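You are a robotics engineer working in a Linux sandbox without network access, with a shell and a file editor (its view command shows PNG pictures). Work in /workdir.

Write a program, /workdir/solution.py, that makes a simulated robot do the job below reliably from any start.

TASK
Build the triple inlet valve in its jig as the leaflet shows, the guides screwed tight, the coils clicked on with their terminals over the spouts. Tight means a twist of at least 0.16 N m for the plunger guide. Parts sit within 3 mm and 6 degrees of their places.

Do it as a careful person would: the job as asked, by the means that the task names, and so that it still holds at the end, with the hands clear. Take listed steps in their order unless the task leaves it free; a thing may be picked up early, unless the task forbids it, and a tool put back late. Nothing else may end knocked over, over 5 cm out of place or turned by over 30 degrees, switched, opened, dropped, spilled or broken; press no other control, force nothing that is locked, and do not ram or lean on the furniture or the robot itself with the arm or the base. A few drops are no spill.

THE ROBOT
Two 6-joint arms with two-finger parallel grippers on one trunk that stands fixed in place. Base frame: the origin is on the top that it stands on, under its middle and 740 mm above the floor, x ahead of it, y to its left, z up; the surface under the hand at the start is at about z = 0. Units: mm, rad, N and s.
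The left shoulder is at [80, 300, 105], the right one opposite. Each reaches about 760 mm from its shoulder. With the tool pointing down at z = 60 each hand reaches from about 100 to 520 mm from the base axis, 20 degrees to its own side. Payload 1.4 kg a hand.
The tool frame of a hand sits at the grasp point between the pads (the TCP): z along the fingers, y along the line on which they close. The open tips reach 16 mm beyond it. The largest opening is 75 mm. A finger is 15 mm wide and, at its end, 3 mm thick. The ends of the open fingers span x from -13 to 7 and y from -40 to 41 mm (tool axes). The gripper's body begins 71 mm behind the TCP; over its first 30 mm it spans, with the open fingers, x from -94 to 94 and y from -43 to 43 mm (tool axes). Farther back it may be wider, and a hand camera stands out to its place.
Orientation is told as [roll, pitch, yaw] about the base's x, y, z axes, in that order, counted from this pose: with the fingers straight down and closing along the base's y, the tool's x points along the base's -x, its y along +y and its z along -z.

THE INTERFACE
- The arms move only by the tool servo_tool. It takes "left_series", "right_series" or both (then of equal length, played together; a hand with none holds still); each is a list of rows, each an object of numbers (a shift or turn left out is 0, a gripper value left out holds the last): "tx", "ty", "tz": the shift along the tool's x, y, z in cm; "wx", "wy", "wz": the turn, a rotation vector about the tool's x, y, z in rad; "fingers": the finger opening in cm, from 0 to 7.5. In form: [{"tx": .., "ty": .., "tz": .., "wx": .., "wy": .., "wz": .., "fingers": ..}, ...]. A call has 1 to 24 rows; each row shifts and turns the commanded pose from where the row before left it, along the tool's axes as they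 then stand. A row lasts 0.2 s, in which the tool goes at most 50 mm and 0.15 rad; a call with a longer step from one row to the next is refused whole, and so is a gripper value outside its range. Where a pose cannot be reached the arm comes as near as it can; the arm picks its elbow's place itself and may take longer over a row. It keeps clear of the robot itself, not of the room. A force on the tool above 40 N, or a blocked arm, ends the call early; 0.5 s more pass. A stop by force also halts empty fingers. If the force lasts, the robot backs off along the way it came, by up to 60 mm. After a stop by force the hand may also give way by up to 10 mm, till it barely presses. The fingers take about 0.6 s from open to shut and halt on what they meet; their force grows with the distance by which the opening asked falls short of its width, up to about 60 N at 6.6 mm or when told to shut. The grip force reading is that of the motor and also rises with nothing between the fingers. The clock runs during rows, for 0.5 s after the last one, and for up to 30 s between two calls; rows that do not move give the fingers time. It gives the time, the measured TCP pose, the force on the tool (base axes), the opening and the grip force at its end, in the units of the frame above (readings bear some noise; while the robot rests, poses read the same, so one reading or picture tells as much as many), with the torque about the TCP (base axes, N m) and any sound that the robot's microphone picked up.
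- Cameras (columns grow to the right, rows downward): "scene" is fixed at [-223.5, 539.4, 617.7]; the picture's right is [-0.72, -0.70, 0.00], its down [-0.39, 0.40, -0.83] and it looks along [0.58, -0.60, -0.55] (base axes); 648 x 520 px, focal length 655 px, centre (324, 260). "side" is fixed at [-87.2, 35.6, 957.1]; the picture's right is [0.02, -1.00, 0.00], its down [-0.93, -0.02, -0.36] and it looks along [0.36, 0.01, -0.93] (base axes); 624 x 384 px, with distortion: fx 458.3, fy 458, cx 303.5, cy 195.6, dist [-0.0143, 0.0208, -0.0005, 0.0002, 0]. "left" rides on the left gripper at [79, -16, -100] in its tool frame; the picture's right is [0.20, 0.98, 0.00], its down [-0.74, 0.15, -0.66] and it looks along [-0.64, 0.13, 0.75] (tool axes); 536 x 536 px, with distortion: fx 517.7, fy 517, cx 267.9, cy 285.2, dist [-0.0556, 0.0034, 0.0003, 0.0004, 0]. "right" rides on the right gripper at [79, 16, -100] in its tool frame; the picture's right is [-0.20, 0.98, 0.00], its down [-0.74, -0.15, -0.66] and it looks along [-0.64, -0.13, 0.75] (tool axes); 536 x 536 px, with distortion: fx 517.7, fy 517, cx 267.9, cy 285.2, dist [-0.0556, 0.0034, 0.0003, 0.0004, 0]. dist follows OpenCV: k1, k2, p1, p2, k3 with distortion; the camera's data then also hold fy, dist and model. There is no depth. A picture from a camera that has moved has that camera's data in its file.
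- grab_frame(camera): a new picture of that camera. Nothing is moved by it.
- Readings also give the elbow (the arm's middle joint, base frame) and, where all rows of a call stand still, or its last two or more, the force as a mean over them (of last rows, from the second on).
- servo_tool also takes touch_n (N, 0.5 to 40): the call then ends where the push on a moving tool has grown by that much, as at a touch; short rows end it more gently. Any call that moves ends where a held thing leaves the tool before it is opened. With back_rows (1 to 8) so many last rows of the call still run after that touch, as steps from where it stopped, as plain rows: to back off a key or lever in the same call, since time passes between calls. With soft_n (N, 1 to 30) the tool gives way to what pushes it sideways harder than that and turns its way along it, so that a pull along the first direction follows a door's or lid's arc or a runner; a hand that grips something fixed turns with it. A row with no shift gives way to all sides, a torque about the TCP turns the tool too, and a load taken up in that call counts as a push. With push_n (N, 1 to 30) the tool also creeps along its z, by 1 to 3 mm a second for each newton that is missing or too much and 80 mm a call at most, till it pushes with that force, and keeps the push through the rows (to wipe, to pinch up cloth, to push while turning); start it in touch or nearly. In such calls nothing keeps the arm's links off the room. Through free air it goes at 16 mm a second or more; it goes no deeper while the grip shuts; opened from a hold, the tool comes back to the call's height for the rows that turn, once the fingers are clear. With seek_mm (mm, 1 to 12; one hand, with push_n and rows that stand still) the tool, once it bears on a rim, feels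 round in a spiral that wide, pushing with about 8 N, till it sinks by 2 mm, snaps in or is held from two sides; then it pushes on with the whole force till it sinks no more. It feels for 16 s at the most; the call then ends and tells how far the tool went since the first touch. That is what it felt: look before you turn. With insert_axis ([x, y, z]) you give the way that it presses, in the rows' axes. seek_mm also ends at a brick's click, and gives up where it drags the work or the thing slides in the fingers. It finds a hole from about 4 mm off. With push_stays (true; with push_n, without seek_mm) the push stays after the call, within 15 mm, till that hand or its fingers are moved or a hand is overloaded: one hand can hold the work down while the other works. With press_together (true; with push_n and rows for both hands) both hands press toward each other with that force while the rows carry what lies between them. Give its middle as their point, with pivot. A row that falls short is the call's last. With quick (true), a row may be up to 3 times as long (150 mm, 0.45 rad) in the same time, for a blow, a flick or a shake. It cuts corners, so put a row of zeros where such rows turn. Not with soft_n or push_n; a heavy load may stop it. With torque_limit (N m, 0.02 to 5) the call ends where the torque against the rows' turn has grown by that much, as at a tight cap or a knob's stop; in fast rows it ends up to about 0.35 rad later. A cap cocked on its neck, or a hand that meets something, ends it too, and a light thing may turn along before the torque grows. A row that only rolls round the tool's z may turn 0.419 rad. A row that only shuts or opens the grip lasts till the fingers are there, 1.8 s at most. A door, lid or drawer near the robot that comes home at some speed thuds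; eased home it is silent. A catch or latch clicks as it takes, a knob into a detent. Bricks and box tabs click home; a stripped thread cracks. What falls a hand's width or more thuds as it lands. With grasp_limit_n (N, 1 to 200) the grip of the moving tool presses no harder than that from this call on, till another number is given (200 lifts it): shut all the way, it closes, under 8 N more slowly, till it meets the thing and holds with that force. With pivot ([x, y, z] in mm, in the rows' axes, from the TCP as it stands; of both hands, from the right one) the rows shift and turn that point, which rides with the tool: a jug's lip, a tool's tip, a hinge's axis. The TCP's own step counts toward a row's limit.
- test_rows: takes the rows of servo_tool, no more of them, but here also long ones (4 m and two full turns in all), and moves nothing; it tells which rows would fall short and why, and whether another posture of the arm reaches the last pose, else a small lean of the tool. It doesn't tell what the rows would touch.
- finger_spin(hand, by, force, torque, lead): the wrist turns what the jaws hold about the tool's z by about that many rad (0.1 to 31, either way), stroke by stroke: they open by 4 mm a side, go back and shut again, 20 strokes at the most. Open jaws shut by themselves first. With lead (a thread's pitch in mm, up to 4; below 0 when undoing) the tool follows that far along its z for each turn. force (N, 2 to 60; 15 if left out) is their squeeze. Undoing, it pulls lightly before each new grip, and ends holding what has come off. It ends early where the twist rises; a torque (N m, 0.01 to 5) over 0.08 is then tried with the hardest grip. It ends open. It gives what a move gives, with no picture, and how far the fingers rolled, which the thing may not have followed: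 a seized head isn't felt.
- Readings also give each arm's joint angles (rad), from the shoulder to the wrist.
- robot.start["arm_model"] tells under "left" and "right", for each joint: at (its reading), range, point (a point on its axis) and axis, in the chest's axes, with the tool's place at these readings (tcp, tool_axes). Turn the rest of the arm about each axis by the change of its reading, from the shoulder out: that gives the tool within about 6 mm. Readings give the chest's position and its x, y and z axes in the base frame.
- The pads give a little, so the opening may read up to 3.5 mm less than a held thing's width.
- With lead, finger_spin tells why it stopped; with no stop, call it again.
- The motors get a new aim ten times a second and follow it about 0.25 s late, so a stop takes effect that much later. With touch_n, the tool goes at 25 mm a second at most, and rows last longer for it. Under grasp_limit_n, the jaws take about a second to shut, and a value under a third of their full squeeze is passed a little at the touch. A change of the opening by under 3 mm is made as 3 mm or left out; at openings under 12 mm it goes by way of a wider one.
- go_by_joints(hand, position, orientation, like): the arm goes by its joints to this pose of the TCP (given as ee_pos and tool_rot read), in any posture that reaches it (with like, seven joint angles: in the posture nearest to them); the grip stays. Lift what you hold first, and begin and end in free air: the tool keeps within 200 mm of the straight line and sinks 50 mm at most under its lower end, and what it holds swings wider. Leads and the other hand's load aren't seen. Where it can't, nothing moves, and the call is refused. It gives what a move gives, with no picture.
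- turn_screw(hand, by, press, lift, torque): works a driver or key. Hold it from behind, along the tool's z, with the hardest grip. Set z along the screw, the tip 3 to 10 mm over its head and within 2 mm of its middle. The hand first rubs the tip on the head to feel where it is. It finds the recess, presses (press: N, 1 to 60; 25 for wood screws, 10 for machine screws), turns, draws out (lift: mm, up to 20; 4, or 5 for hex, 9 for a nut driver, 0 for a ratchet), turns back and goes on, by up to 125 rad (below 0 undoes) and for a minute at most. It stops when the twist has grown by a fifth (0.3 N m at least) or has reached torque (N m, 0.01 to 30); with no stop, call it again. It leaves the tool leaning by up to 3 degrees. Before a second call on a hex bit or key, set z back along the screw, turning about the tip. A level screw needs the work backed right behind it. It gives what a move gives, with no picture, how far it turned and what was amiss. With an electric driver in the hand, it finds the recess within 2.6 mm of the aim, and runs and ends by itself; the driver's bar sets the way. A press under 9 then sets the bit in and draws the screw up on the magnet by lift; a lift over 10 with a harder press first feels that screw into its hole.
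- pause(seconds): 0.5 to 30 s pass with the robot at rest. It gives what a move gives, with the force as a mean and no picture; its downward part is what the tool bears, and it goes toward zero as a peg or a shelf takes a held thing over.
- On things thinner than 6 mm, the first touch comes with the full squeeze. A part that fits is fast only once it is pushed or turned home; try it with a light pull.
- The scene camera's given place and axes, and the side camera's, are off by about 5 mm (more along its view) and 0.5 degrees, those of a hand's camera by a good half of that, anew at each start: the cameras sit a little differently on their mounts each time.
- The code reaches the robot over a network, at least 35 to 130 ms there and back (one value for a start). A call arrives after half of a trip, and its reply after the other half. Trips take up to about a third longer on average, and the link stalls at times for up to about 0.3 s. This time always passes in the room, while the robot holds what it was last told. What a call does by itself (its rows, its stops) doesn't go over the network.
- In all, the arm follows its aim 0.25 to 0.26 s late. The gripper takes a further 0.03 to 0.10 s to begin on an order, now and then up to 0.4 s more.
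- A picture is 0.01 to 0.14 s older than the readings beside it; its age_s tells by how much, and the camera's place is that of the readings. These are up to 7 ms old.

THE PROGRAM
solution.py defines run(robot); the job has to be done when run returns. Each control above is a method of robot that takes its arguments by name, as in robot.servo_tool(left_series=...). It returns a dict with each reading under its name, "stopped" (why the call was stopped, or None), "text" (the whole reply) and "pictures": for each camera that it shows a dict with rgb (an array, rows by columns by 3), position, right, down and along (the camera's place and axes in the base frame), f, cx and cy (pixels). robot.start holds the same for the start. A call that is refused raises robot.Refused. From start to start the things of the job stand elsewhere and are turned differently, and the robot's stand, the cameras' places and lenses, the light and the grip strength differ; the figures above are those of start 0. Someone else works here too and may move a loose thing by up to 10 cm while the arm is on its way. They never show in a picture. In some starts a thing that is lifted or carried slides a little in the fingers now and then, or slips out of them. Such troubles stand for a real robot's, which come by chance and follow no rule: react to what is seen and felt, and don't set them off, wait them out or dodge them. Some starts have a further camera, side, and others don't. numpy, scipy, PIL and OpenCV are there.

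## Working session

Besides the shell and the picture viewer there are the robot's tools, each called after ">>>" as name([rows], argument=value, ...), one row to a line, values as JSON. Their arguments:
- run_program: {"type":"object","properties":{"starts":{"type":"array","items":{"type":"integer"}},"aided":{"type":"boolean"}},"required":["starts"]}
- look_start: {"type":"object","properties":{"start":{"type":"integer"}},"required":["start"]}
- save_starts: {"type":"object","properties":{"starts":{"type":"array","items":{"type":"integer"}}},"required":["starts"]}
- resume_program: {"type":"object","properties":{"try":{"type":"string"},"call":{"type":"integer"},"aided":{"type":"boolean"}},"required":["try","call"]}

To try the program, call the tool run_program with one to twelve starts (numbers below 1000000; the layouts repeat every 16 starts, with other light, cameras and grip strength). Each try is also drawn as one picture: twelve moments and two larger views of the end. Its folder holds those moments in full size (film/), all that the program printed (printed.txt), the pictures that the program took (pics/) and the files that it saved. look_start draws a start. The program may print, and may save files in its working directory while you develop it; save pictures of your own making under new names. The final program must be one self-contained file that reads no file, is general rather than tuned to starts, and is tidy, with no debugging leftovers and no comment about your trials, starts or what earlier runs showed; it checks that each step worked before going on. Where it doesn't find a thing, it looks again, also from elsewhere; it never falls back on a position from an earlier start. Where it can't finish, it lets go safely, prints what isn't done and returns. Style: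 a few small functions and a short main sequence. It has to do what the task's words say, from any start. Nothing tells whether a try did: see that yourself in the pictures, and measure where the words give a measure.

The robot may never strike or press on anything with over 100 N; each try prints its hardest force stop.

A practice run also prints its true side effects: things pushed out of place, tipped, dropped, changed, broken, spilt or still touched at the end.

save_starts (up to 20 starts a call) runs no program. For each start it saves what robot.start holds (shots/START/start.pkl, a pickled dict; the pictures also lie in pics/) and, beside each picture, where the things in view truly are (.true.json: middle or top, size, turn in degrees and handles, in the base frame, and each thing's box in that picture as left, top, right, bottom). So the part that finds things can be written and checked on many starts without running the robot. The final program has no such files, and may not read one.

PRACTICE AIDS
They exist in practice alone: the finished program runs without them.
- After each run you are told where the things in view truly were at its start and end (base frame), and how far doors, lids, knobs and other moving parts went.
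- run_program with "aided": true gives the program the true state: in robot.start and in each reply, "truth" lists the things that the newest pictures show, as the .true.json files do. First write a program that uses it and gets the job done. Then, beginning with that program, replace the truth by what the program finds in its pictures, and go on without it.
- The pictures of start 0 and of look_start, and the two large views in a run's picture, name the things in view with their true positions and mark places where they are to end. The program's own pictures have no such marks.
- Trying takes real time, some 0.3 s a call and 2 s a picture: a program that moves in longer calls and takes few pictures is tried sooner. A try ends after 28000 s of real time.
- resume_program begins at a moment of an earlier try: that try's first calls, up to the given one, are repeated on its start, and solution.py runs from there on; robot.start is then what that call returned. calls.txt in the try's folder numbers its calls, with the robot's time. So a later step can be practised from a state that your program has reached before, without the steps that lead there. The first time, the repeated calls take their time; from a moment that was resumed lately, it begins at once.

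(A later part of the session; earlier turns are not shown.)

```bash
cd /workdir && cat src/l_task.py src/m_main.py; cat dev/x_l8.py dev/x_four.py; cat build.py; cat dev/sum.sh dev/l8.sh
```

```text
# ---------------------------------------------------------------- the steps of the job

SEATED = spread(0.8, 0.8, 0.15, 0.2, 0.2, 0.5)


def offset_from(thing, seat):
    """How far a thing is beside its seat, and above it."""
    x, y, z = apply(inv(seat), thing.world[:3, 3])
    return np.hypot(x, y), z


def insert(cell, arm, seat, entry, supports, aim=0.4):
    """Lines the held thing up over its seat and lowers it from the height `entry`, where it meets the rim.

    `seat` is a function, for the seat moves with every new picture of its supports."""
    thing = arm.load

    def above(height):
        return shift(z=height) @ seat() @ inv(thing.pose)

    travel(cell, arm, arm.solve(above(entry + 14)), entry + 14)
    for _ in range(4):
        if check_hold(cell, arm, *supports) & {BODY, DIAPHRAGM}:
            raise Trouble("a part under the " + thing.kind.name + " is gone")
        arm.glide(above(entry + 4))
        for _ in range(4):
            check_hold(cell, arm, *supports)
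            beside, height = offset_from(thing, seat())
            if beside < 1.25 * aim and abs(height - entry - 2.5) < 1.5:
                break
            arm.settle(above(entry + 2.5), aim, point=thing.pose[:3, 3])
        for height in (*np.arange(entry - 3, 0, -8), 0, -2.5, -5):
            arm.glide(above(height), 4, free=False)
            if not 1 < offset_from(thing, seat())[1] < height + 6.5:
                break
        check_hold(cell, arm, *supports)
        beside, height = offset_from(thing, seat())
        if beside < 3.5 and height < 3:
            return
        arm.glide(shift(z=entry + 8 - height) @ arm.tool, 6)
    raise Trouble("the " + thing.kind.name + " does not go into its place")


def into_rack(cell, arm, hole):
    rack = cell.all(RACK)[0]
    offset = inv(rack.pose) @ hole
    insert(cell, arm, lambda: rack.pose @ offset, 11, [rack], 0.6)
    let_go(arm, rack.pose @ offset, IN_RACK, rise_for(PLUNGER))


def rack_up(cell, plunger):
    """Takes a lying plunger with a leaning hand and stands it in a free hole of the rack."""
    others = [t for t in cell.all(PLUNGER, LYING_PLUNGER) if t is not plunger]
    free = [hole for hole in rack_holes(cell) if all(t.distance(apply(hole, 14 * Z))[0] > 6 for t in others)]
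    if not free:
        raise Trouble("the rack has no free hole")
    holes = around(free, 24)
    places = np.array(holes) @ inv(LYING_PLUNGER.lie)
    arm, place, _ = fetch(cell, plunger, places, seat_costs(cell, plunger, places, 30))
    plunger.kind, plunger.source = PLUNGER, holes[place]
    put_in_hand(plunger, plunger.pose @ LYING_PLUNGER.lie)
    into_rack(cell, arm, holes[place])


def stand_up(cell, thing, there):
    """Takes a lying part with a leaning hand and sets it down so that it drops upright."""
    upright, lie, spots = thing.kind.upright, thing.kind.lie, free_spots(cell, thing, 12)
    onward = (grip_costs(cell, thing, spots, kind=upright).min(-1) + there.min(-1)).min((1, 2)).clip(max=60)
    stands, tilts = around(spots, 8), np.radians([14, 24])
    tipped = [shift(z=1 - apply(T, upright.corners)[:, 2].min()) @ T for T in map(turn, np.outer(tilts, lie[1, :3]))]
    places = [stand @ T @ inv(lie) for stand in stands for T in tipped]
    extra = np.add.outer(np.repeat(onward, 8), 8 * tilts).reshape(-1, 1, 1, 1)
    arm, place, _ = fetch(cell, thing, places, seat_costs(cell, thing, places, 55) + extra)
    set_down(cell, arm, places[place], upright, stands[place // len(tilts)])


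THREAD_START, THREAD_END, THREAD_PITCH = 32.2, 26.0, 2.0
COLLAR = GUIDE.grips[0]
UPRIGHT = COLLAR.holds[0]
TIGHT = 0.4  # N m as read: the 0.16 that is asked for, the wrist's friction and a reserve


def stroke_spins(cell, arm, guide):
    """The longest clockwise run of spins through which the upright hand can turn a guide."""
    tools = guide.pose @ GUIDE.spins @ UPRIGHT
    order = np.argsort(arm.solve(tools)[:, 5])
    able = pose_costs(cell, arm, tools[order], COLLAR.width + 9, without=[guide], margin=1.5) < 9
    runs = [list(run) for ok, run in itertools.groupby(order, dict(zip(order, able)).get) if ok]
    return max(runs, key=len, default=[])


def swing(arm, guide, angles, lead=0.0, **options):
    """Turns the upright hand about a guide's axis; with a lead it follows the thread and bears on it."""
    sink = np.array([shift(z=lead * ((angle - angles[0]) / (2 * np.pi) - 0.6)) for angle in angles])
    return arm.follow(arm.solve(guide.pose @ sink @ turns(Z, angles) @ UPRIGHT), free=not lead, **options)


def spin_of(arm, guide, angles):
    """The angle by which the hand stands turned about a guide, within a run of angles."""
    middle = np.mean(angles)
    return middle + yaw_of(turn(Z * -middle) @ inv(guide.pose) @ arm.tool @ inv(UPRIGHT))


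def swing_back(arm, guide, angles, which):
    """Turns the opened hand about a guide, to one of the angles."""
    arm.set_fingers(COLLAR.width + 9)
    swing(arm, guide, np.linspace(spin_of(arm, guide, angles), angles[which], 16), pace=42)


def tighten(arm, guide, angles):
    """Turns on in small steps with the hardest grip; tells whether the twist was reached."""
    for angle in np.arange(spin_of(arm, guide, angles), angles[-1], -2.5 * DEG)[1:24]:
        swing(arm, guide, np.array([angle]), THREAD_PITCH, grasp_limit_n=200)
        if arm.reply[arm.hand + "_torque"][2] > TIGHT:
            return True
    return False


def screw_on(cell, guide, body):
    """Runs a guide down its thread, stroke by stroke, and tightens it."""
    runs = [stroke_spins(cell, arm, guide) for arm in cell.arms]
    side = int(len(runs[1]) > len(runs[0]))
    arm, spins = cell.arms[side], runs[side]
    costs = grip_costs(cell, guide, [guide.pose])[0, side][:, spins]
    if len(spins) < 4 or np.isinf(costs.min()):
        raise Unreachable("no room to turn the plunger guide")
    hold, start = best(costs + 0.05 * np.arange(len(spins)))
    angles = np.unwrap(np.array(spins) * 15 * DEG)
    reach_for(cell, arm, guide, COLLAR, turn(Z * angles[start]) @ COLLAR.holds[hold])
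    for _ in range(10 + 120 // len(spins)):
        swing_back(arm, guide, angles, 0)
        close_on(cell, arm, guide, turn(Z * angles[0]) @ UPRIGHT, 1.1)
        height = offset_from(guide, body.pose)[1]
        near_end = height + THREAD_PITCH * (angles[-1] - angles[0]) / (2 * np.pi) < THREAD_END + 1
        whole = swing(arm, guide, angles, THREAD_PITCH, pace=20 if near_end else 42, torque_limit=0.15)
        sunk = min(THREAD_PITCH * (angles[0] - spin_of(arm, guide, angles)) / (2 * np.pi), height - THREAD_END)
        guide.put(guide.pose @ shift(z=-sunk), spread(0.7, 0.7, 0.4, 0.2, 0.2, 0.5))
        if not whole and is_gripping(arm) and height - sunk < THREAD_END + 1.5 and tighten(arm, guide, angles):
            hold, end = best(costs + abs(angles - spin_of(arm, guide, angles)))
            swing_back(arm, guide, angles, end)
            arm.glide(shift(z=rise_for(GUIDE)) @ guide.pose @ turn(Z * angles[end]) @ COLLAR.holds[hold], 9)
            return arm
    raise Trouble("the plunger guide does not become tight")


STIFFNESS = np.array([80, 80, 80, 20, 10, 10.0])  # N m / rad


def click(arm, coil):
    """Presses the held coil straight down, harder step by step, till it is heard to snap on."""
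    for force in range(4, 37, 4):
        if not arm.snapped:
            points, axes = arm.chain.joints(arm.q)
            torques = np.cross(axes, coil.world[:3, 3] - points) @ Z * -force / 1000
            arm.send([arm.q + arm.led(0) + torques / STIFFNESS] * 3)
    if not arm.snapped:
        raise Trouble("the coil does not click on")


def easiest(cell, kind):
    """The loose part of a kind that is easiest to grip."""
    loose = [thing for thing in cell.things if thing.kind.upright is kind and not thing.done]
    return min(loose, key=lambda t: grip_costs(cell, t, [t.pose]).min() + cell.dice.uniform(0, 2))


def confirm(cell, thing, seat, supports, arm=None):
    """Checks that a thing sits in its seat, from where the arm is or from elsewhere.

    From straight above, an empty diaphragm looks much like one with its plunger."""
    if not arm or thing.kind is PLUNGER and slant(arm.tool @ arm.mount, thing.middle) < 0.3:
        arm = go_and_see(cell, thing.middle, (170, 210), 0.4)
    for tries_left in (2, 1, 0):
        if look(cell, arm, *supports, thing, least=0.43)[-1]:
            twist = 0 if thing.kind.is_round else yaw_of(inv(seat()) @ thing.pose)
            if offset_from(thing, seat())[0] < 2 and abs(twist) < 4 * DEG:
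                thing.done = True
                return thing
        elif not tries_left:
            cell.lose(thing)
        if tries_left:
            arm = go_and_see(cell, thing.middle, (170, 210), 0.4)
    raise Trouble("the " + thing.kind.name + " does not sit in its place")


def fit(cell, kind, seat, entry, supports):
    """Makes sure that the uppermost support is still there, puts a part on it and checks that; returns the part."""
    *lower, top = supports
    if top.kind in (BODY, DIAPHRAGM, PLUNGER):
        confirm(cell, top, lambda: top.pose, lower)
    thing = easiest(cell, kind)
    there = seat_costs(cell, thing, [seat()], entry + 14, supports, kind)
    if thing.kind is LYING_PLUNGER:
        rack_up(cell, thing)
    elif thing.kind is not kind:
        stand_up(cell, thing, there)
    arm, _, spin = fetch(cell, thing, [seat()], there)
    arm.snapped = False
    insert(cell, arm, lambda: seat() @ spin, entry, supports)
    if kind is COIL:
        click(arm, thing)
    let_go(arm, seat() @ spin, SEATED, rise_for(kind))
    return confirm(cell, thing, seat, supports, arm)


def stack(cell, y):
    """The jig, the body and what has been fitted to the body's cup at y, from the bottom up."""
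    body = cell.all(BODY)[0]
    return [*cell.all(JIG), body, *(t for kind in (DIAPHRAGM, PLUNGER, GUIDE) for t in cell.all(kind)
                                    if t.done and offset_from(t, body.pose @ shift(0, y))[0] < 10)]


def fit_body(cell):
    jig = cell.all(JIG)[0]
    return fit(cell, BODY, lambda: jig.pose @ shift(z=8), 12, [jig])


def fit_diaphragm(cell, y):
    below = stack(cell, y)
    return fit(cell, DIAPHRAGM, lambda: below[1].pose @ shift(0, y, 26), 8, below)


def fit_plunger(cell, y):
    below = stack(cell, y)
    return fit(cell, PLUNGER, lambda: pose(below[1].pose[:3, :3], apply(below[2].pose, 10 * Z)), 9.2, below)


def fit_guide(cell, y):
    below = stack(cell, y)
    guide = fit(cell, GUIDE, lambda: below[1].pose @ shift(0, y, THREAD_START), 35, below)
    guide.covers = below[2:]
    cell.things = [thing for thing in cell.things if thing not in guide.covers]
    return guide


def screw_guide(cell, y):
    jig, body, guide = stack(cell, y)
    arm = screw_on(cell, guide, body)
    guide.put(body.pose @ shift(0, y, THREAD_END) @ turn(Z * yaw_of(inv(body.pose) @ guide.pose)), SEATED)
    return confirm(cell, guide, lambda: body.pose @ shift(0, y, THREAD_END), [jig, body], arm)


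def fit_coil(cell, y):
    below = stack(cell, y)
    return fit(cell, COIL, lambda: pose(below[1].pose[:3, :3], apply(below[2].pose, 24.6 * Z)), 26, below)


CUPS = {"right": -PITCH, "middle": 0.0, "left": PITCH}
STEPS = [("put the valve body in the jig", fit_body, ())] + [
    (words.format(cup), action, (y,))
    for stage in ([("put in the {} diaphragm", fit_diaphragm)], [("put in the {} plunger", fit_plunger)],
                  [("set on the {} guide", fit_guide), ("screw the {} guide tight", screw_guide)],
                  [("click on the {} coil", fit_coil)])
    for cup, y in CUPS.items() for words, action in stage]


def put_away(cell, arm, go_back):
    """Puts the held thing back where it came from, if it is to, or on a free spot."""
    thing = arm.load
    to_rack = go_back and thing.kind is PLUNGER
    spots = list(thing.source @ thing.kind.spins) if go_back else []
    spots += [] if to_rack else around(free_spots(cell, thing, 8), 12)
    rise(arm, 40)
    costs = pose_costs(cell, arm, spots @ inv(thing.pose), arm.grip.width + 9, 50, [thing], -3)
    spot = spots[np.argmin(costs)]
    if to_rack:
        into_rack(cell, arm, spot)
    else:
        set_down(cell, arm, spot)


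def free_hands(cell):
    """Puts down what the hands hold, or notes it as lost, and lifts them clear."""
    for arm in cell.arms:
        for go_back in (True, True, False, False):
            if arm.load and is_gripping(arm):
                with contextlib.suppress(Trouble):
                    put_away(cell, arm, go_back)
        if arm.load:
            cell.lose(arm.load)
            arm.load = None
        if arm.tool[2, 3] < 115:
            if arm.grip and arm.opening < arm.grip.width + 5:
                release(arm)
            rise(arm, 50)
        if arm.opening < 70 and clearance(cell, arm, arm.q[None], 75).min() > 10:
            arm.set_fingers(75)


def rise(arm, height):
    """Lifts the hand straight up, as far as the arm allows."""
    path = arm.solve(np.array([shift(z=z) @ arm.tool for z in np.arange(5, height + 1, 5)]))
    path = list(itertools.takewhile(lambda q: arm.chain.leeway(q) > 0, path))
    if path:
        arm.follow(path, 8)


def undone(cell):
    """The steps that have not been done, or whose parts have left their places since."""
    return [task for task in STEPS if task not in cell.results or not cell.results[task].done]


def persist(cell, goal):
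    """Does a step, and before it any that has come undone.

    After a mishap it frees the hands, finds the parts again and starts the step otherwise."""
    cell.margins, patience = 1.0, 12.0
    for arm in cell.arms:
        arm.shunned = []
    while goal in undone(cell):
        task = _, action, arguments = undone(cell)[0]
        try:
            find_parts(cell)
            cell.results[task] = action(cell, *arguments)
            continue
        except Unreachable as trouble:
            cell.margins, patience, reason = 0.5 * cell.margins, patience - 1 / 16, trouble
        except Trouble as trouble:
            patience, reason = 0 if isinstance(trouble, Missing) else patience - 1, trouble
            for arm in cell.arms:
                if norm(arm.q - parked(arm)) > 0.2:
                    arm.shunned.append((arm.q, 0.33, 35))
        free_hands(cell)
        if patience <= 0:
            raise reason


def run(robot):
    cell = Cell(robot)
    try:
        survey(cell)
        for task in STEPS:
            persist(cell, task)
    except (Trouble, robot.Refused) as trouble:
        print(f"Stopped, as {trouble}. Not done:", "; ".join(words for words, *_ in undone(cell)))
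    for arm in cell.arms:
        with contextlib.suppress(Trouble):
            travel(cell, arm, parked(arm))
for n in 'survey calibrate find_parts search_at'.split(): traced(n)
_id=identify
def identify(cell,arm,view,kind,place,lead):
    n=len(cell.belief.owners); t0=time.time(); r=_id(cell,arm,view,kind,place,lead); t=cell.belief.owners[n]; cam=arm.tool@arm.mount
    note('identify',kind.name,place.round(),r,f'{time.time()-t0:.1f}s',sorted({f'{s:.2f}@{kind.rests.index(k)}:{np.degrees(yaw_of(a)):.0f}' for s,k,a in t.fits})[::-1]); return r
def report(cell):
    T={}
    for t in cell.robot.start['truth']: T[(t['name'],*t['centre'])]=t
    for th in cell.things:
        c=[t for t in T.values() if t['name']==th.kind.name]
        if not c: note('REPORT',th.kind.name,th.middle.round(),round(np.degrees(yaw_of(th.pose)),1)); continue
        t=min(c,key=lambda t:norm(th.middle-t['centre'])); note('REPORT',th.kind.name,th.middle.round(),(th.middle-t['centre']).round(),'' if th.kind.is_round else round((np.degrees(yaw_of(th.pose))-t['yaw']-(0 if th.kind is LYING_GUIDE else 90)+180)%360-180))

for n in 'reach_for close_on pick let_go set_down fetch stand_up insert screw_on tighten click rack_up confirm free_hands put_away comb_table'.split(): traced(n)
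_off=offset_from
def offset_from(thing,seat):
    r=_off(thing,seat)
    if sys._getframe(1).f_code.co_name in('insert','confirm','screw_on'): note('   offset',(thing.world-seat)[:3,3],f'yaw {np.degrees(yaw_of(inv(seat)@thing.world)):.1f}')
    return r
import sys
_swing=swing
def swing(arm,guide,angles,*a,**k):
    r=_swing(arm,guide,angles,*a,**k); note('   swing',np.degrees(angles[[0,-1]]).round(),r,'tq',arm.reply[arm.hand+'_torque'],'F',arm.reply[arm.hand+'_force'],arm.opening); return r
_persist=persist
def persist(cell,task):
    if RESUME and task not in undone(cell): return
    note('STEP',task[1].__name__,task[2]); _S['cell']=cell; checkpoint(cell,task[1].__name__); return _persist(cell,task)
_run=run
def run(robot):
  global Cell,survey,STEPS
  try:
    if RESUME:
        cell=restore(robot,*RESUME); Cell=lambda r:cell; survey=lambda c:None; upgrade(cell); _run(cell.robot)
    else: _run(Spy(robot))
  except Exception: note(traceback.format_exc()); print('CRASH')
  note('END',__import__('resource').getrusage(0).ru_maxrss//1024,'MB')
_follow=Arm.follow
def _fo(self,path,*a,**k):
    q=self.q; r=_follow(self,path,*a,**k)
    if not r and 'out of reach' in self.reply['text']: note('FOLLOW failed',q,'->',np.array(path),'at',self.q,self.reply[self.hand+'_joint angles'])
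    return r
Arm.follow=_fo

def upgrade(cell):
    if hasattr(cell,'results'): return
    cell.results={}
    for t in cell.belief.owners: t.covers=[]
    for task in STEPS[:cell.stepno]:
        kind=dict(fit_body=BODY,fit_diaphragm=DIAPHRAGM,fit_plunger=PLUNGER,fit_coil=COIL).get(task[1].__name__,GUIDE)
        seat=cell.all(BODY)[0].pose@shift(0,*task[2])
        cell.results[task]=min((t for t in cell.belief.owners[2:] if t.kind is kind and t.done),key=lambda t:_off(t,seat)[0])
def run(robot):
  try:
    cell=Cell(Spy(robot)); _S['cell']=cell; survey(cell)
    def move_it(cell):
        d=min(cell.all(*DIAPHRAGM.rests),key=lambda t:t.middle[0]); spots=free_spots(cell,d,4)
        arm,place,spin=fetch(cell,d,spots,grip_costs(cell,d,spots)); set_down(cell,arm,spots[place]@spin); d.done=True; return d
    STEPS[:]=[('move',move_it,())]
    try: persist(cell,STEPS[0])
    except Trouble as e: print('stopped',e)
  except Exception: note(traceback.format_exc()); print('CRASH')
for n in 'survey calibrate find_parts search_at'.split(): traced(n)
_id=identify
def identify(cell,arm,view,kind,place,lead):
    n=len(cell.belief.owners); t0=time.time(); r=_id(cell,arm,view,kind,place,lead); t=cell.belief.owners[n]; cam=arm.tool@arm.mount
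    note('identify',kind.name,place.round(),r,f'{time.time()-t0:.1f}s',sorted({f'{s:.2f}@{kind.rests.index(k)}:{np.degrees(yaw_of(a)):.0f}' for s,k,a in t.fits})[::-1]); return r
def report(cell):
    T={}
    for t in cell.robot.start['truth']: T[(t['name'],*t['centre'])]=t
    for th in cell.things:
        c=[t for t in T.values() if t['name']==th.kind.name]
        if not c: note('REPORT',th.kind.name,th.middle.round(),round(np.degrees(yaw_of(th.pose)),1)); continue
        t=min(c,key=lambda t:norm(th.middle-t['centre'])); note('REPORT',th.kind.name,th.middle.round(),(th.middle-t['centre']).round(),'' if th.kind.is_round else round((np.degrees(yaw_of(th.pose))-t['yaw']-(0 if th.kind is LYING_GUIDE else 90)+180)%360-180))

for n in 'reach_for close_on pick let_go set_down fetch stand_up insert screw_on tighten click rack_up confirm free_hands put_away comb_table'.split(): traced(n)
_off=offset_from
def offset_from(thing,seat):
    r=_off(thing,seat)
    if sys._getframe(1).f_code.co_name in('insert','confirm','screw_on'): note('   offset',(thing.world-seat)[:3,3],f'yaw {np.degrees(yaw_of(inv(seat)@thing.world)):.1f}')
    return r
import sys
_swing=swing
def swing(arm,guide,angles,*a,**k):
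    r=_swing(arm,guide,angles,*a,**k); note('   swing',np.degrees(angles[[0,-1]]).round(),r,'tq',arm.reply[arm.hand+'_torque'],'F',arm.reply[arm.hand+'_force'],arm.opening); return r
_persist=persist
def persist(cell,task):
    if RESUME and task not in undone(cell): return
    note('STEP',task[1].__name__,task[2]); _S['cell']=cell; checkpoint(cell,task[1].__name__); return _persist(cell,task)
_run=run
def run(robot):
  global Cell,survey,STEPS
  try:
    if RESUME:
        cell=restore(robot,*RESUME); Cell=lambda r:cell; survey=lambda c:None; upgrade(cell); _run(cell.robot)
    else: _run(Spy(robot))
  except Exception: note(traceback.format_exc()); print('CRASH')
  note('END',__import__('resource').getrusage(0).ru_maxrss//1024,'MB')
_follow=Arm.follow
def _fo(self,path,*a,**k):
    q=self.q; r=_follow(self,path,*a,**k)
    if not r and 'out of reach' in self.reply['text']: note('FOLLOW failed',q,'->',np.array(path),'at',self.q,self.reply[self.hand+'_joint angles'])
    return r
Arm.follow=_fo

def upgrade(cell):
    if hasattr(cell,'results'): return
    cell.results={}
    for t in cell.belief.owners: t.covers=[]
    for task in STEPS[:cell.stepno]:
        kind=dict(fit_body=BODY,fit_diaphragm=DIAPHRAGM,fit_plunger=PLUNGER,fit_coil=COIL).get(task[1].__name__,GUIDE)
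        seat=cell.all(BODY)[0].pose@shift(0,*task[2])
        cell.results[task]=min((t for t in cell.belief.owners[2:] if t.kind is kind and t.done),key=lambda t:_off(t,seat)[0])
STEPS[:]=STEPS[:4]
import sys,glob,base64,zlib
mods=sorted(glob.glob('/workdir/src/[a-z]_*.py'))
s='\n\n\n'.join(open(f).read().strip('\n') for f in mods)+'\n'
res='RESUME=None\n'
if sys.argv[1:]:
    a="    if score < (least or LEAST_SCORE"; assert s.count(a)==1
    s=s.replace(a,"    thing.fit = guess @ step(change), score, change, slack.max() > 2 * thing.stirs[0][0].max(), 0, screens\n"+a)
    a="    thing.put(at, spread(4, 4, 0.2, 0.2, 0.2, 3))"; assert s.count(a)==1
    s=s.replace(a,"    thing.fits = fits\n"+a)
for t in sys.argv[1:]:
    if '@' in t:
        r,n=t.split('@'); d=glob.glob(f'/workdir/runs/{r}*')[0]
        res=f"RESUME=({base64.b64encode(zlib.compress(open(f'{d}/state_{n}.pkl','rb').read()))!r},{n})\n"
    else: s+='\n\n'+open(f'/workdir/dev/{t}.py').read()
if sys.argv[1:]: s+='\n'+res
open('/workdir/solution.py','w').write(s.rstrip('\n')+'\n')
compile(s,'solution.py','exec'); print(len(s.split('\n')),'lines')
#!/bin/bash
for d in /workdir/runs/$1*; do echo "== $(basename $d) $(grep -c STEP $d/log.txt) steps, $(tail -1 $d/log.txt | cut -c1-14) $(head -c 200 $d/printed.txt)"; awk '/STEP/{s=$0; sub(/.*STEP /,"",s)} /TROUBLE/{m=$0; sub(/.* : /,"",m); if(m!=last||$2!=ln) print substr($0,1,13),s,"::",m; last=m; ln=$2} />>/&&!/torque grew/&&!/heard: snap *$/&&!/None stops so far[^|]*$/{m=$0; sub(/.*>> /,"",m); print substr($0,1,13),s,">>",substr(m,1,170)}' $d/log.txt | head -${2:-14}; grep -A40 Traceback $d/log.txt | tail -5; done
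for s in $2; do echo == $s; awk '/STEP fit_diaphragm \(55/{on=1} /STEP fit_plunger/{on=0} on' runs/$1_start$s/log.txt | sed 's/^\[[^]]*\] *//' | awk '/^pick/{printf "\n%s %s %s:",$2,$4,$5} /^test_rows/{k=$0; sub(/; short.*/,"",k); sub(/test_rows +/,"",k); sub(/: the arm would meet the /,"",k); sub(/robot.s body/,"b",k); sub(/other arm/,"o",k); printf " %s",k} /^see diaph/{printf " SEE"} /^glide/{printf " G"} /out of reach/{printf " OOR"} /^close_on/{printf " CLOSE"} /^insert/{printf " INSERT"} /^set_down/{printf " SETDOWN"}' | cut -c1-${4:-100} | head -${3:-9}; echo; done
```

```bash
cd /workdir && diff -r /tmp/src_ctx11a src
```

```text
diff -r /tmp/src_ctx11a/d_parts.py src/d_parts.py
79c79
< Grip = collections.namedtuple("Grip", "width squeeze holds bother margin")
---
> Grip = collections.namedtuple("Grip", "width squeeze holds bother margin aside")
82,83c82,85
< def grips(width, squeeze, tips, middle, yaws, leans, bother=0.0):
<     """Tool poses that hold the point `middle` of a part, with the lowest fingertip at the height `tips`."""
---
> def grips(width, squeeze, tips, middle, yaws, leans, bother=0.0, aside=0.0):
>     """Tool poses that hold the point `middle` of a part, with the lowest fingertip at the height `tips`.
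> 
>     In a cramped place the wide open hand may stand `aside`; one finger then draws the part to the middle."""
87,88c89,90
<         holds.append(shift(*middle) @ turn(Z * yaw) @ DOWN @ turn(Y * lean) @ shift(-0.5, 0, beyond - 16))
<     return Grip(width, squeeze, np.array(holds), bother, min(2.5, tips - 2))
---
>         holds.append(shift(*middle) @ turn(Z * yaw) @ DOWN @ turn(Y * lean) @ shift(-0.5, aside, beyond - 16))
>     return Grip(width, squeeze, np.array(holds), bother, min(2.5, tips - 2), aside)
131c133
<                  grips(12, 3, 8, (4, 0, 13), [0], (30, 36, 42), 3), is_round=True)
---
>                  *(grips(12, 3, 8, (1, 0, 14), [0], (30, 42), 2, aside) for aside in (17, -17)), is_round=True)
diff -r /tmp/src_ctx11a/g_room.py src/g_room.py
42c42
<     beyond = abs(spheres[..., :3] - feet[:, None, None]) - (36, 100, 53)
---
>     beyond = abs(spheres[..., :3] - feet[:, None, None]) - (36, 108, 53)
162c162
<     to_robot = guarded, gaps_between(spheres, resting), gaps_between(spheres, POLE)
---
>     to_robot = guarded, gaps_between(spheres, resting) - 10, gaps_between(spheres, POLE)
184c184
<     costs = (((0.22 - leeway).clip(0) / 0.1) ** 2 + norm((np.add(margin, (9, 17, 12, 9)) - room).clip(0) / 3) ** 2
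---
>     costs = (((0.22 - leeway).clip(0) / 0.1) ** 2 + norm((np.add(margin, (9, 7, 12, 9)) - room).clip(0) / 3) ** 2
187c187
<     return np.where((room + (5, -8, 0, 0)).min(1) > margin, costs, np.inf).reshape(tools.shape[:-2])
---
>     return np.where((room + (5, 0, 0, 0)).min(1) > margin, costs, np.inf).reshape(tools.shape[:-2])
192,193c192,193
<     corners = [arm.q, *path]
<     q = np.vstack([np.linspace(a, b, 24 // len(path) + 1)[1:] for a, b in zip(corners, corners[1:])])
---
>     corners, shares = [arm.q, *path], np.sin(np.linspace(0, np.pi / 2, 24 // len(path) + 1)[1:, None]) ** 2
>     q = np.vstack([a + shares * (b - a) for a, b in zip(corners, corners[1:])])
diff -r /tmp/src_ctx11a/k_handle.py src/k_handle.py
4c4
<     return grip.width + 6 + 9 * cell.margins
---
>     return 75 if grip.aside else grip.width + 6 + 9 * cell.margins
44a45,46
>         if (arm.tool - thing.pose @ hold)[2, 3] > height + 20:
>             raise Trouble("the hand is held up over the " + kind.name)
56a59,60
>         if arm.grip.aside:
>             arm.set_fingers(arm.grip.width + 6, 20)
73c77,80
<     put_in_hand(thing, step(as_step(inv(arm.tool) @ thing.pose @ hold) * (1, 0, 1, 0, 1, 0)) @ inv(hold))
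---
>     missed_by = as_step(inv(arm.tool) @ thing.pose @ hold) * (1, 0, 1, 0, 1, 0)
>     put_in_hand(thing, step(missed_by) @ shift(0, grip.aside) @ inv(hold))
>     if grip.aside:
>         arm.glide(arm.tool @ shift(z=-15))
diff -r /tmp/src_ctx11a/m_main.py src/m_main.py
161c161
<     cell.margins, patience = 1.0, 8.0
---
>     cell.margins, patience = 1.0, 12.0
```

```bash
cd /workdir && python3 build.py x_log x_l8 && sed -i 's/cell.margins, patience = 1.0, 12.0/cell.margins, patience = 1.0, 3.5/' solution.py && grep -n "patience = 1.0" solution.py
```

```text
2108 lines
1913:    cell.margins, patience = 1.0, 3.5
```

>>> run_program(starts=[440,584,616,648,504,488,520,536], aided=true)

```text
start 440: the program ran to its end; ended at 690 s after 438 calls; force stops 0; side effects: none; picture: runs/054_start440/film.png
truly, at the start (base frame, mm): valve body middle [30.0, 473.0, 17.0], turned 152.0 degrees; diaphragm middle [316.0, 237.0, 10.0], turned 172.0 degrees; plunger middle [175.0, 35.0, 20.0], turned -90.0 degrees; diaphragm middle [5.0, 228.0, 10.0], turned 106.0 degrees; plunger middle [215.0, 35.0, 20.0], turned -90.0 degrees; diaphragm middle [302.0, 300.0, 10.0], turned 43.0 degrees; plunger middle [255.0, 35.0, 20.0], turned -90.0 degrees; plunger guide middle [457.0, -153.0, 14.0], turned -46.0 degrees; coil middle [113.0, -3.0, 12.0], turned -141.0 degrees; plunger guide middle [370.0, -190.0, 14.0], turned -49.0 degrees; coil middle [321.0, -31.0, 12.0], turned -39.0 degrees; plunger guide middle [134.0, -115.0, 14.0], turned -140.0 degrees; coil middle [316.0, 150.0, 12.0], turned 24.0 degrees; leaflet middle [466.0, 283.0, 133.0], turned -91.0 degrees
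truly, at the end (base frame, mm): valve body middle [30.0, 473.0, 17.0], turned 152.0 degrees; diaphragm middle [316.0, 237.0, 10.0], turned 172.0 degrees; plunger middle [175.0, 35.0, 20.0], turned -90.0 degrees; diaphragm middle [224.0, -162.0, 10.0], turned -40.0 degrees; plunger middle [215.0, 35.0, 20.0], turned -90.0 degrees; diaphragm middle [302.0, 300.0, 10.0], turned 43.0 degrees; plunger middle [255.0, 35.0, 20.0], turned -90.0 degrees; plunger guide middle [457.0, -153.0, 14.0], turned -46.0 degrees; coil middle [113.0, -3.0, 12.0], turned -141.0 degrees; plunger guide middle [370.0, -190.0, 14.0], turned -49.0 degrees; coil middle [321.0, -31.0, 12.0], turned -39.0 degrees; plunger guide middle [134.0, -115.0, 14.0], turned -140.0 degrees; coil middle [316.0, 150.0, 12.0], turned 24.0 degrees

start 584: the program ran to its end; ended at 516 s after 329 calls; force stops 0; side effects: none; picture: runs/054_start584/film.png
truly, at the start (base frame, mm): valve body middle [30.0, 473.0, 17.0], turned 152.0 degrees; diaphragm middle [316.0, 237.0, 10.0], turned 172.0 degrees; diaphragm middle [5.0, 228.0, 10.0], turned 106.0 degrees; plunger middle [215.0, 35.0, 20.0], turned -90.0 degrees; diaphragm middle [302.0, 300.0, 10.0], turned 43.0 degrees; plunger middle [255.0, 35.0, 20.0], turned -90.0 degrees; plunger guide middle [457.0, -153.0, 14.0], turned -46.0 degrees; coil middle [113.0, -3.0, 12.0], turned -141.0 degrees; plunger guide middle [370.0, -190.0, 14.0], turned -49.0 degrees; coil middle [321.0, -31.0, 12.0], turned -39.0 degrees; plunger guide middle [134.0, -115.0, 14.0], turned -140.0 degrees; coil middle [316.0, 150.0, 12.0], turned 24.0 degrees; leaflet middle [466.0, 283.0, 133.0], turned -91.0 degrees
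truly, at the end (base frame, mm): valve body middle [30.0, 473.0, 17.0], turned 152.0 degrees; diaphragm middle [316.0, 237.0, 10.0], turned 172.0 degrees; diaphragm middle [342.0, -270.0, 10.0], turned 39.0 degrees; plunger middle [215.0, 35.0, 20.0], turned -90.0 degrees; diaphragm middle [302.0, 300.0, 10.0], turned 43.0 degrees; plunger middle [255.0, 35.0, 20.0], turned -90.0 degrees; plunger guide middle [457.0, -153.0, 14.0], turned -46.0 degrees; coil middle [113.0, -3.0, 12.0], turned -141.0 degrees; plunger guide middle [370.0, -190.0, 14.0], turned -49.0 degrees; coil middle [321.0, -31.0, 12.0], turned -39.0 degrees; plunger guide middle [134.0, -115.0, 14.0], turned -140.0 degrees; coil middle [316.0, 150.0, 12.0], turned 24.0 degrees; leaflet middle [466.0, 283.0, 133.0], turned -91.0 degrees

start 616: the program ran to its end; ended at 405 s after 253 calls; force stops 0; side effects: none; picture: runs/054_start616/film.png
truly, at the start (base frame, mm): valve body middle [30.0, 473.0, 17.0], turned 152.0 degrees; diaphragm middle [316.0, 237.0, 10.0], turned 172.0 degrees; diaphragm middle [5.0, 228.0, 10.0], turned 106.0 degrees; diaphragm middle [302.0, 300.0, 10.0], turned 43.0 degrees; plunger guide middle [457.0, -153.0, 14.0], turned -46.0 degrees; coil middle [113.0, -3.0, 12.0], turned -141.0 degrees; plunger guide middle [370.0, -190.0, 14.0], turned -49.0 degrees; coil middle [321.0, -31.0, 12.0], turned -39.0 degrees; plunger guide middle [134.0, -115.0, 14.0], turned -140.0 degrees; coil middle [316.0, 150.0, 12.0], turned 24.0 degrees; leaflet middle [466.0, 283.0, 133.0], turned -91.0 degrees
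truly, at the end (base frame, mm): valve body middle [30.0, 473.0, 17.0], turned 152.0 degrees; diaphragm middle [316.0, 237.0, 10.0], turned 172.0 degrees; diaphragm middle [254.0, 427.0, 10.0], turned 74.0 degrees; diaphragm middle [302.0, 300.0, 10.0], turned 43.0 degrees; plunger guide middle [457.0, -153.0, 14.0], turned -46.0 degrees; coil middle [113.0, -3.0, 12.0], turned -141.0 degrees; plunger guide middle [370.0, -190.0, 14.0], turned -49.0 degrees; coil middle [321.0, -31.0, 12.0], turned -39.0 degrees; plunger guide middle [134.0, -115.0, 14.0], turned -140.0 degrees; coil middle [316.0, 150.0, 12.0], turned 24.0 degrees; leaflet middle [466.0, 283.0, 133.0], turned -91.0 degrees

start 648: the program ran to its end; ended at 415 s after 306 calls; force stops 0; side effects: none; picture: runs/054_start648/film.png
truly, at the start (base frame, mm): valve body middle [30.0, 473.0, 17.0], turned 152.0 degrees; diaphragm middle [316.0, 237.0, 10.0], turned 172.0 degrees; diaphragm middle [5.0, 228.0, 10.0], turned 106.0 degrees; diaphragm middle [302.0, 300.0, 10.0], turned 43.0 degrees; plunger guide middle [457.0, -153.0, 14.0], turned -46.0 degrees; coil middle [113.0, -3.0, 12.0], turned -141.0 degrees; plunger guide middle [370.0, -190.0, 14.0], turned -49.0 degrees; coil middle [321.0, -31.0, 12.0], turned -39.0 degrees; plunger guide middle [134.0, -115.0, 14.0], turned -140.0 degrees; coil middle [316.0, 150.0, 12.0], turned 24.0 degrees; leaflet middle [466.0, 283.0, 133.0], turned -91.0 degrees
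truly, at the end (base frame, mm): valve body middle [30.0, 473.0, 17.0], turned 152.0 degrees; diaphragm middle [316.0, 237.0, 10.0], turned 172.0 degrees; diaphragm middle [265.0, 386.0, 10.0], turned 28.0 degrees; diaphragm middle [302.0, 300.0, 10.0], turned 43.0 degrees; plunger guide middle [457.0, -153.0, 14.0], turned -46.0 degrees; coil middle [113.0, -3.0, 12.0], turned -141.0 degrees; plunger guide middle [370.0, -190.0, 14.0], turned -49.0 degrees; coil middle [321.0, -31.0, 12.0], turned -39.0 degrees; plunger guide middle [134.0, -115.0, 14.0], turned -140.0 degrees; coil middle [316.0, 150.0, 12.0], turned 24.0 degrees; leaflet middle [466.0, 283.0, 133.0], turned -91.0 degrees

start 504: the program ran to its end; ended at 993 s after 572 calls; force stops 0; side effects: none; picture: runs/054_start504/film.png
truly, at the start (base frame, mm): valve body middle [30.0, 473.0, 17.0], turned 152.0 degrees; diaphragm middle [316.0, 237.0, 10.0], turned 172.0 degrees; plunger middle [175.0, 35.0, 20.0], turned -90.0 degrees; diaphragm middle [5.0, 228.0, 10.0], turned 106.0 degrees; plunger middle [215.0, 35.0, 20.0], turned -90.0 degrees; diaphragm middle [302.0, 300.0, 10.0], turned 43.0 degrees; plunger guide middle [457.0, -153.0, 14.0], turned -46.0 degrees; coil middle [113.0, -3.0, 12.0], turned -141.0 degrees; plunger guide middle [370.0, -190.0, 14.0], turned -49.0 degrees; coil middle [321.0, -31.0, 12.0], turned -39.0 degrees; plunger guide middle [134.0, -115.0, 14.0], turned -140.0 degrees; coil middle [316.0, 150.0, 12.0], turned 24.0 degrees; leaflet middle [466.0, 283.0, 133.0], turned -91.0 degrees
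truly, at the end (base frame, mm): valve body middle [30.0, 473.0, 17.0], turned 152.0 degrees; diaphragm middle [316.0, 237.0, 10.0], turned 172.0 degrees; plunger middle [175.0, 35.0, 20.0], turned -90.0 degrees; diaphragm middle [9.0, 236.0, 10.0], turned 107.0 degrees; plunger middle [215.0, 35.0, 20.0], turned -90.0 degrees; diaphragm middle [302.0, 300.0, 10.0], turned 43.0 degrees; plunger guide middle [457.0, -153.0, 14.0], turned -46.0 degrees; coil middle [113.0, -3.0, 12.0], turned -141.0 degrees; plunger guide middle [370.0, -190.0, 14.0], turned -49.0 degrees; coil middle [321.0, -31.0, 12.0], turned -39.0 degrees; plunger guide middle [134.0, -115.0, 14.0], turned -140.0 degrees; coil middle [316.0, 150.0, 12.0], turned 24.0 degrees; leaflet middle [466.0, 283.0, 133.0], turned -91.0 degrees
stopped there is no free way for the arm

start 488: the program ran to its end; ended at 376 s after 304 calls; force stops 0; side effects: none; picture: runs/054_start488/film.png
truly, at the start (base frame, mm): valve body middle [30.0, 473.0, 17.0], turned 152.0 degrees; diaphragm middle [316.0, 237.0, 10.0], turned 172.0 degrees; diaphragm middle [5.0, 228.0, 10.0], turned 106.0 degrees; diaphragm middle [302.0, 300.0, 10.0], turned 43.0 degrees; plunger guide middle [457.0, -153.0, 14.0], turned -46.0 degrees; coil middle [113.0, -3.0, 12.0], turned -141.0 degrees; plunger guide middle [370.0, -190.0, 14.0], turned -49.0 degrees; coil middle [321.0, -31.0, 12.0], turned -39.0 degrees; plunger guide middle [134.0, -115.0, 14.0], turned -140.0 degrees; coil middle [316.0, 150.0, 12.0], turned 24.0 degrees; leaflet middle [466.0, 283.0, 133.0], turned -91.0 degrees
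truly, at the end (base frame, mm): valve body middle [30.0, 473.0, 17.0], turned 152.0 degrees; diaphragm middle [316.0, 237.0, 10.0], turned 172.0 degrees; diaphragm middle [298.0, 377.0, 10.0], turned 17.0 degrees; diaphragm middle [302.0, 300.0, 10.0], turned 43.0 degrees; plunger guide middle [457.0, -153.0, 14.0], turned -46.0 degrees; coil middle [113.0, -3.0, 12.0], turned -141.0 degrees; plunger guide middle [370.0, -190.0, 14.0], turned -49.0 degrees; coil middle [321.0, -31.0, 12.0], turned -39.0 degrees; plunger guide middle [134.0, -115.0, 14.0], turned -140.0 degrees; coil middle [316.0, 150.0, 12.0], turned 24.0 degrees; leaflet middle [466.0, 283.0, 133.0], turned -91.0 degrees

start 520: the program ran to its end; ended at 433 s after 292 calls; force stops 0; side effects: none; picture: runs/054_start520/film.png
truly, at the start (base frame, mm): valve body middle [30.0, 473.0, 17.0], turned 152.0 degrees; diaphragm middle [316.0, 237.0, 10.0], turned 172.0 degrees; diaphragm middle [5.0, 228.0, 10.0], turned 106.0 degrees; plunger middle [215.0, 35.0, 20.0], turned -90.0 degrees; diaphragm middle [302.0, 300.0, 10.0], turned 43.0 degrees; plunger guide middle [457.0, -153.0, 14.0], turned -46.0 degrees; coil middle [113.0, -3.0, 12.0], turned -141.0 degrees; plunger guide middle [370.0, -190.0, 14.0], turned -49.0 degrees; coil middle [321.0, -31.0, 12.0], turned -39.0 degrees; plunger guide middle [134.0, -115.0, 14.0], turned -140.0 degrees; coil middle [316.0, 150.0, 12.0], turned 24.0 degrees; leaflet middle [466.0, 283.0, 133.0], turned -91.0 degrees
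truly, at the end (base frame, mm): valve body middle [30.0, 473.0, 17.0], turned 152.0 degrees; diaphragm middle [316.0, 237.0, 10.0], turned 172.0 degrees; diaphragm middle [243.0, 404.0, 10.0], turned 46.0 degrees; plunger middle [215.0, 35.0, 20.0], turned -90.0 degrees; diaphragm middle [302.0, 300.0, 10.0], turned 43.0 degrees; plunger guide middle [457.0, -153.0, 14.0], turned -46.0 degrees; coil middle [113.0, -3.0, 12.0], turned -141.0 degrees; plunger guide middle [370.0, -190.0, 14.0], turned -49.0 degrees; coil middle [321.0, -31.0, 12.0], turned -39.0 degrees; plunger guide middle [134.0, -115.0, 14.0], turned -140.0 degrees; coil middle [316.0, 150.0, 12.0], turned 24.0 degrees; leaflet middle [466.0, 283.0, 133.0], turned -91.0 degrees

start 536: the program ran to its end; ended at 372 s after 312 calls; force stops 0; side effects: none; picture: runs/054_start536/film.png
truly, at the start (base frame, mm): valve body middle [30.0, 473.0, 17.0], turned 152.0 degrees; diaphragm middle [316.0, 237.0, 10.0], turned 172.0 degrees; plunger middle [175.0, 35.0, 20.0], turned -90.0 degrees; diaphragm middle [5.0, 228.0, 10.0], turned 106.0 degrees; plunger middle [215.0, 35.0, 20.0], turned -90.0 degrees; diaphragm middle [302.0, 300.0, 10.0], turned 43.0 degrees; plunger middle [255.0, 35.0, 20.0], turned -90.0 degrees; plunger guide middle [457.0, -153.0, 14.0], turned -46.0 degrees; coil middle [113.0, -3.0, 12.0], turned -141.0 degrees; plunger guide middle [370.0, -190.0, 14.0], turned -49.0 degrees; coil middle [321.0, -31.0, 12.0], turned -39.0 degrees; plunger guide middle [134.0, -115.0, 14.0], turned -140.0 degrees; coil middle [316.0, 150.0, 12.0], turned 24.0 degrees; leaflet middle [466.0, 283.0, 133.0], turned -91.0 degrees
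truly, at the end (base frame, mm): valve body middle [30.0, 473.0, 17.0], turned 152.0 degrees; diaphragm middle [316.0, 237.0, 10.0], turned 172.0 degrees; plunger middle [175.0, 35.0, 20.0], turned -90.0 degrees; diaphragm middle [5.0, 228.0, 10.0], turned 106.0 degrees; plunger middle [215.0, 35.0, 20.0], turned -90.0 degrees; diaphragm middle [302.0, 300.0, 10.0], turned 43.0 degrees; plunger middle [255.0, 35.0, 20.0], turned -90.0 degrees; plunger guide middle [457.0, -153.0, 14.0], turned -46.0 degrees; coil middle [113.0, -3.0, 12.0], turned -141.0 degrees; plunger guide middle [370.0, -190.0, 14.0], turned -49.0 degrees; coil middle [321.0, -31.0, 12.0], turned -39.0 degrees; plunger guide middle [134.0, -115.0, 14.0], turned -140.0 degrees; coil middle [316.0, 150.0, 12.0], turned 24.0 degrees; leaflet middle [466.0, 283.0, 133.0], turned -91.0 degrees
stopped there is no free way for the arm
```

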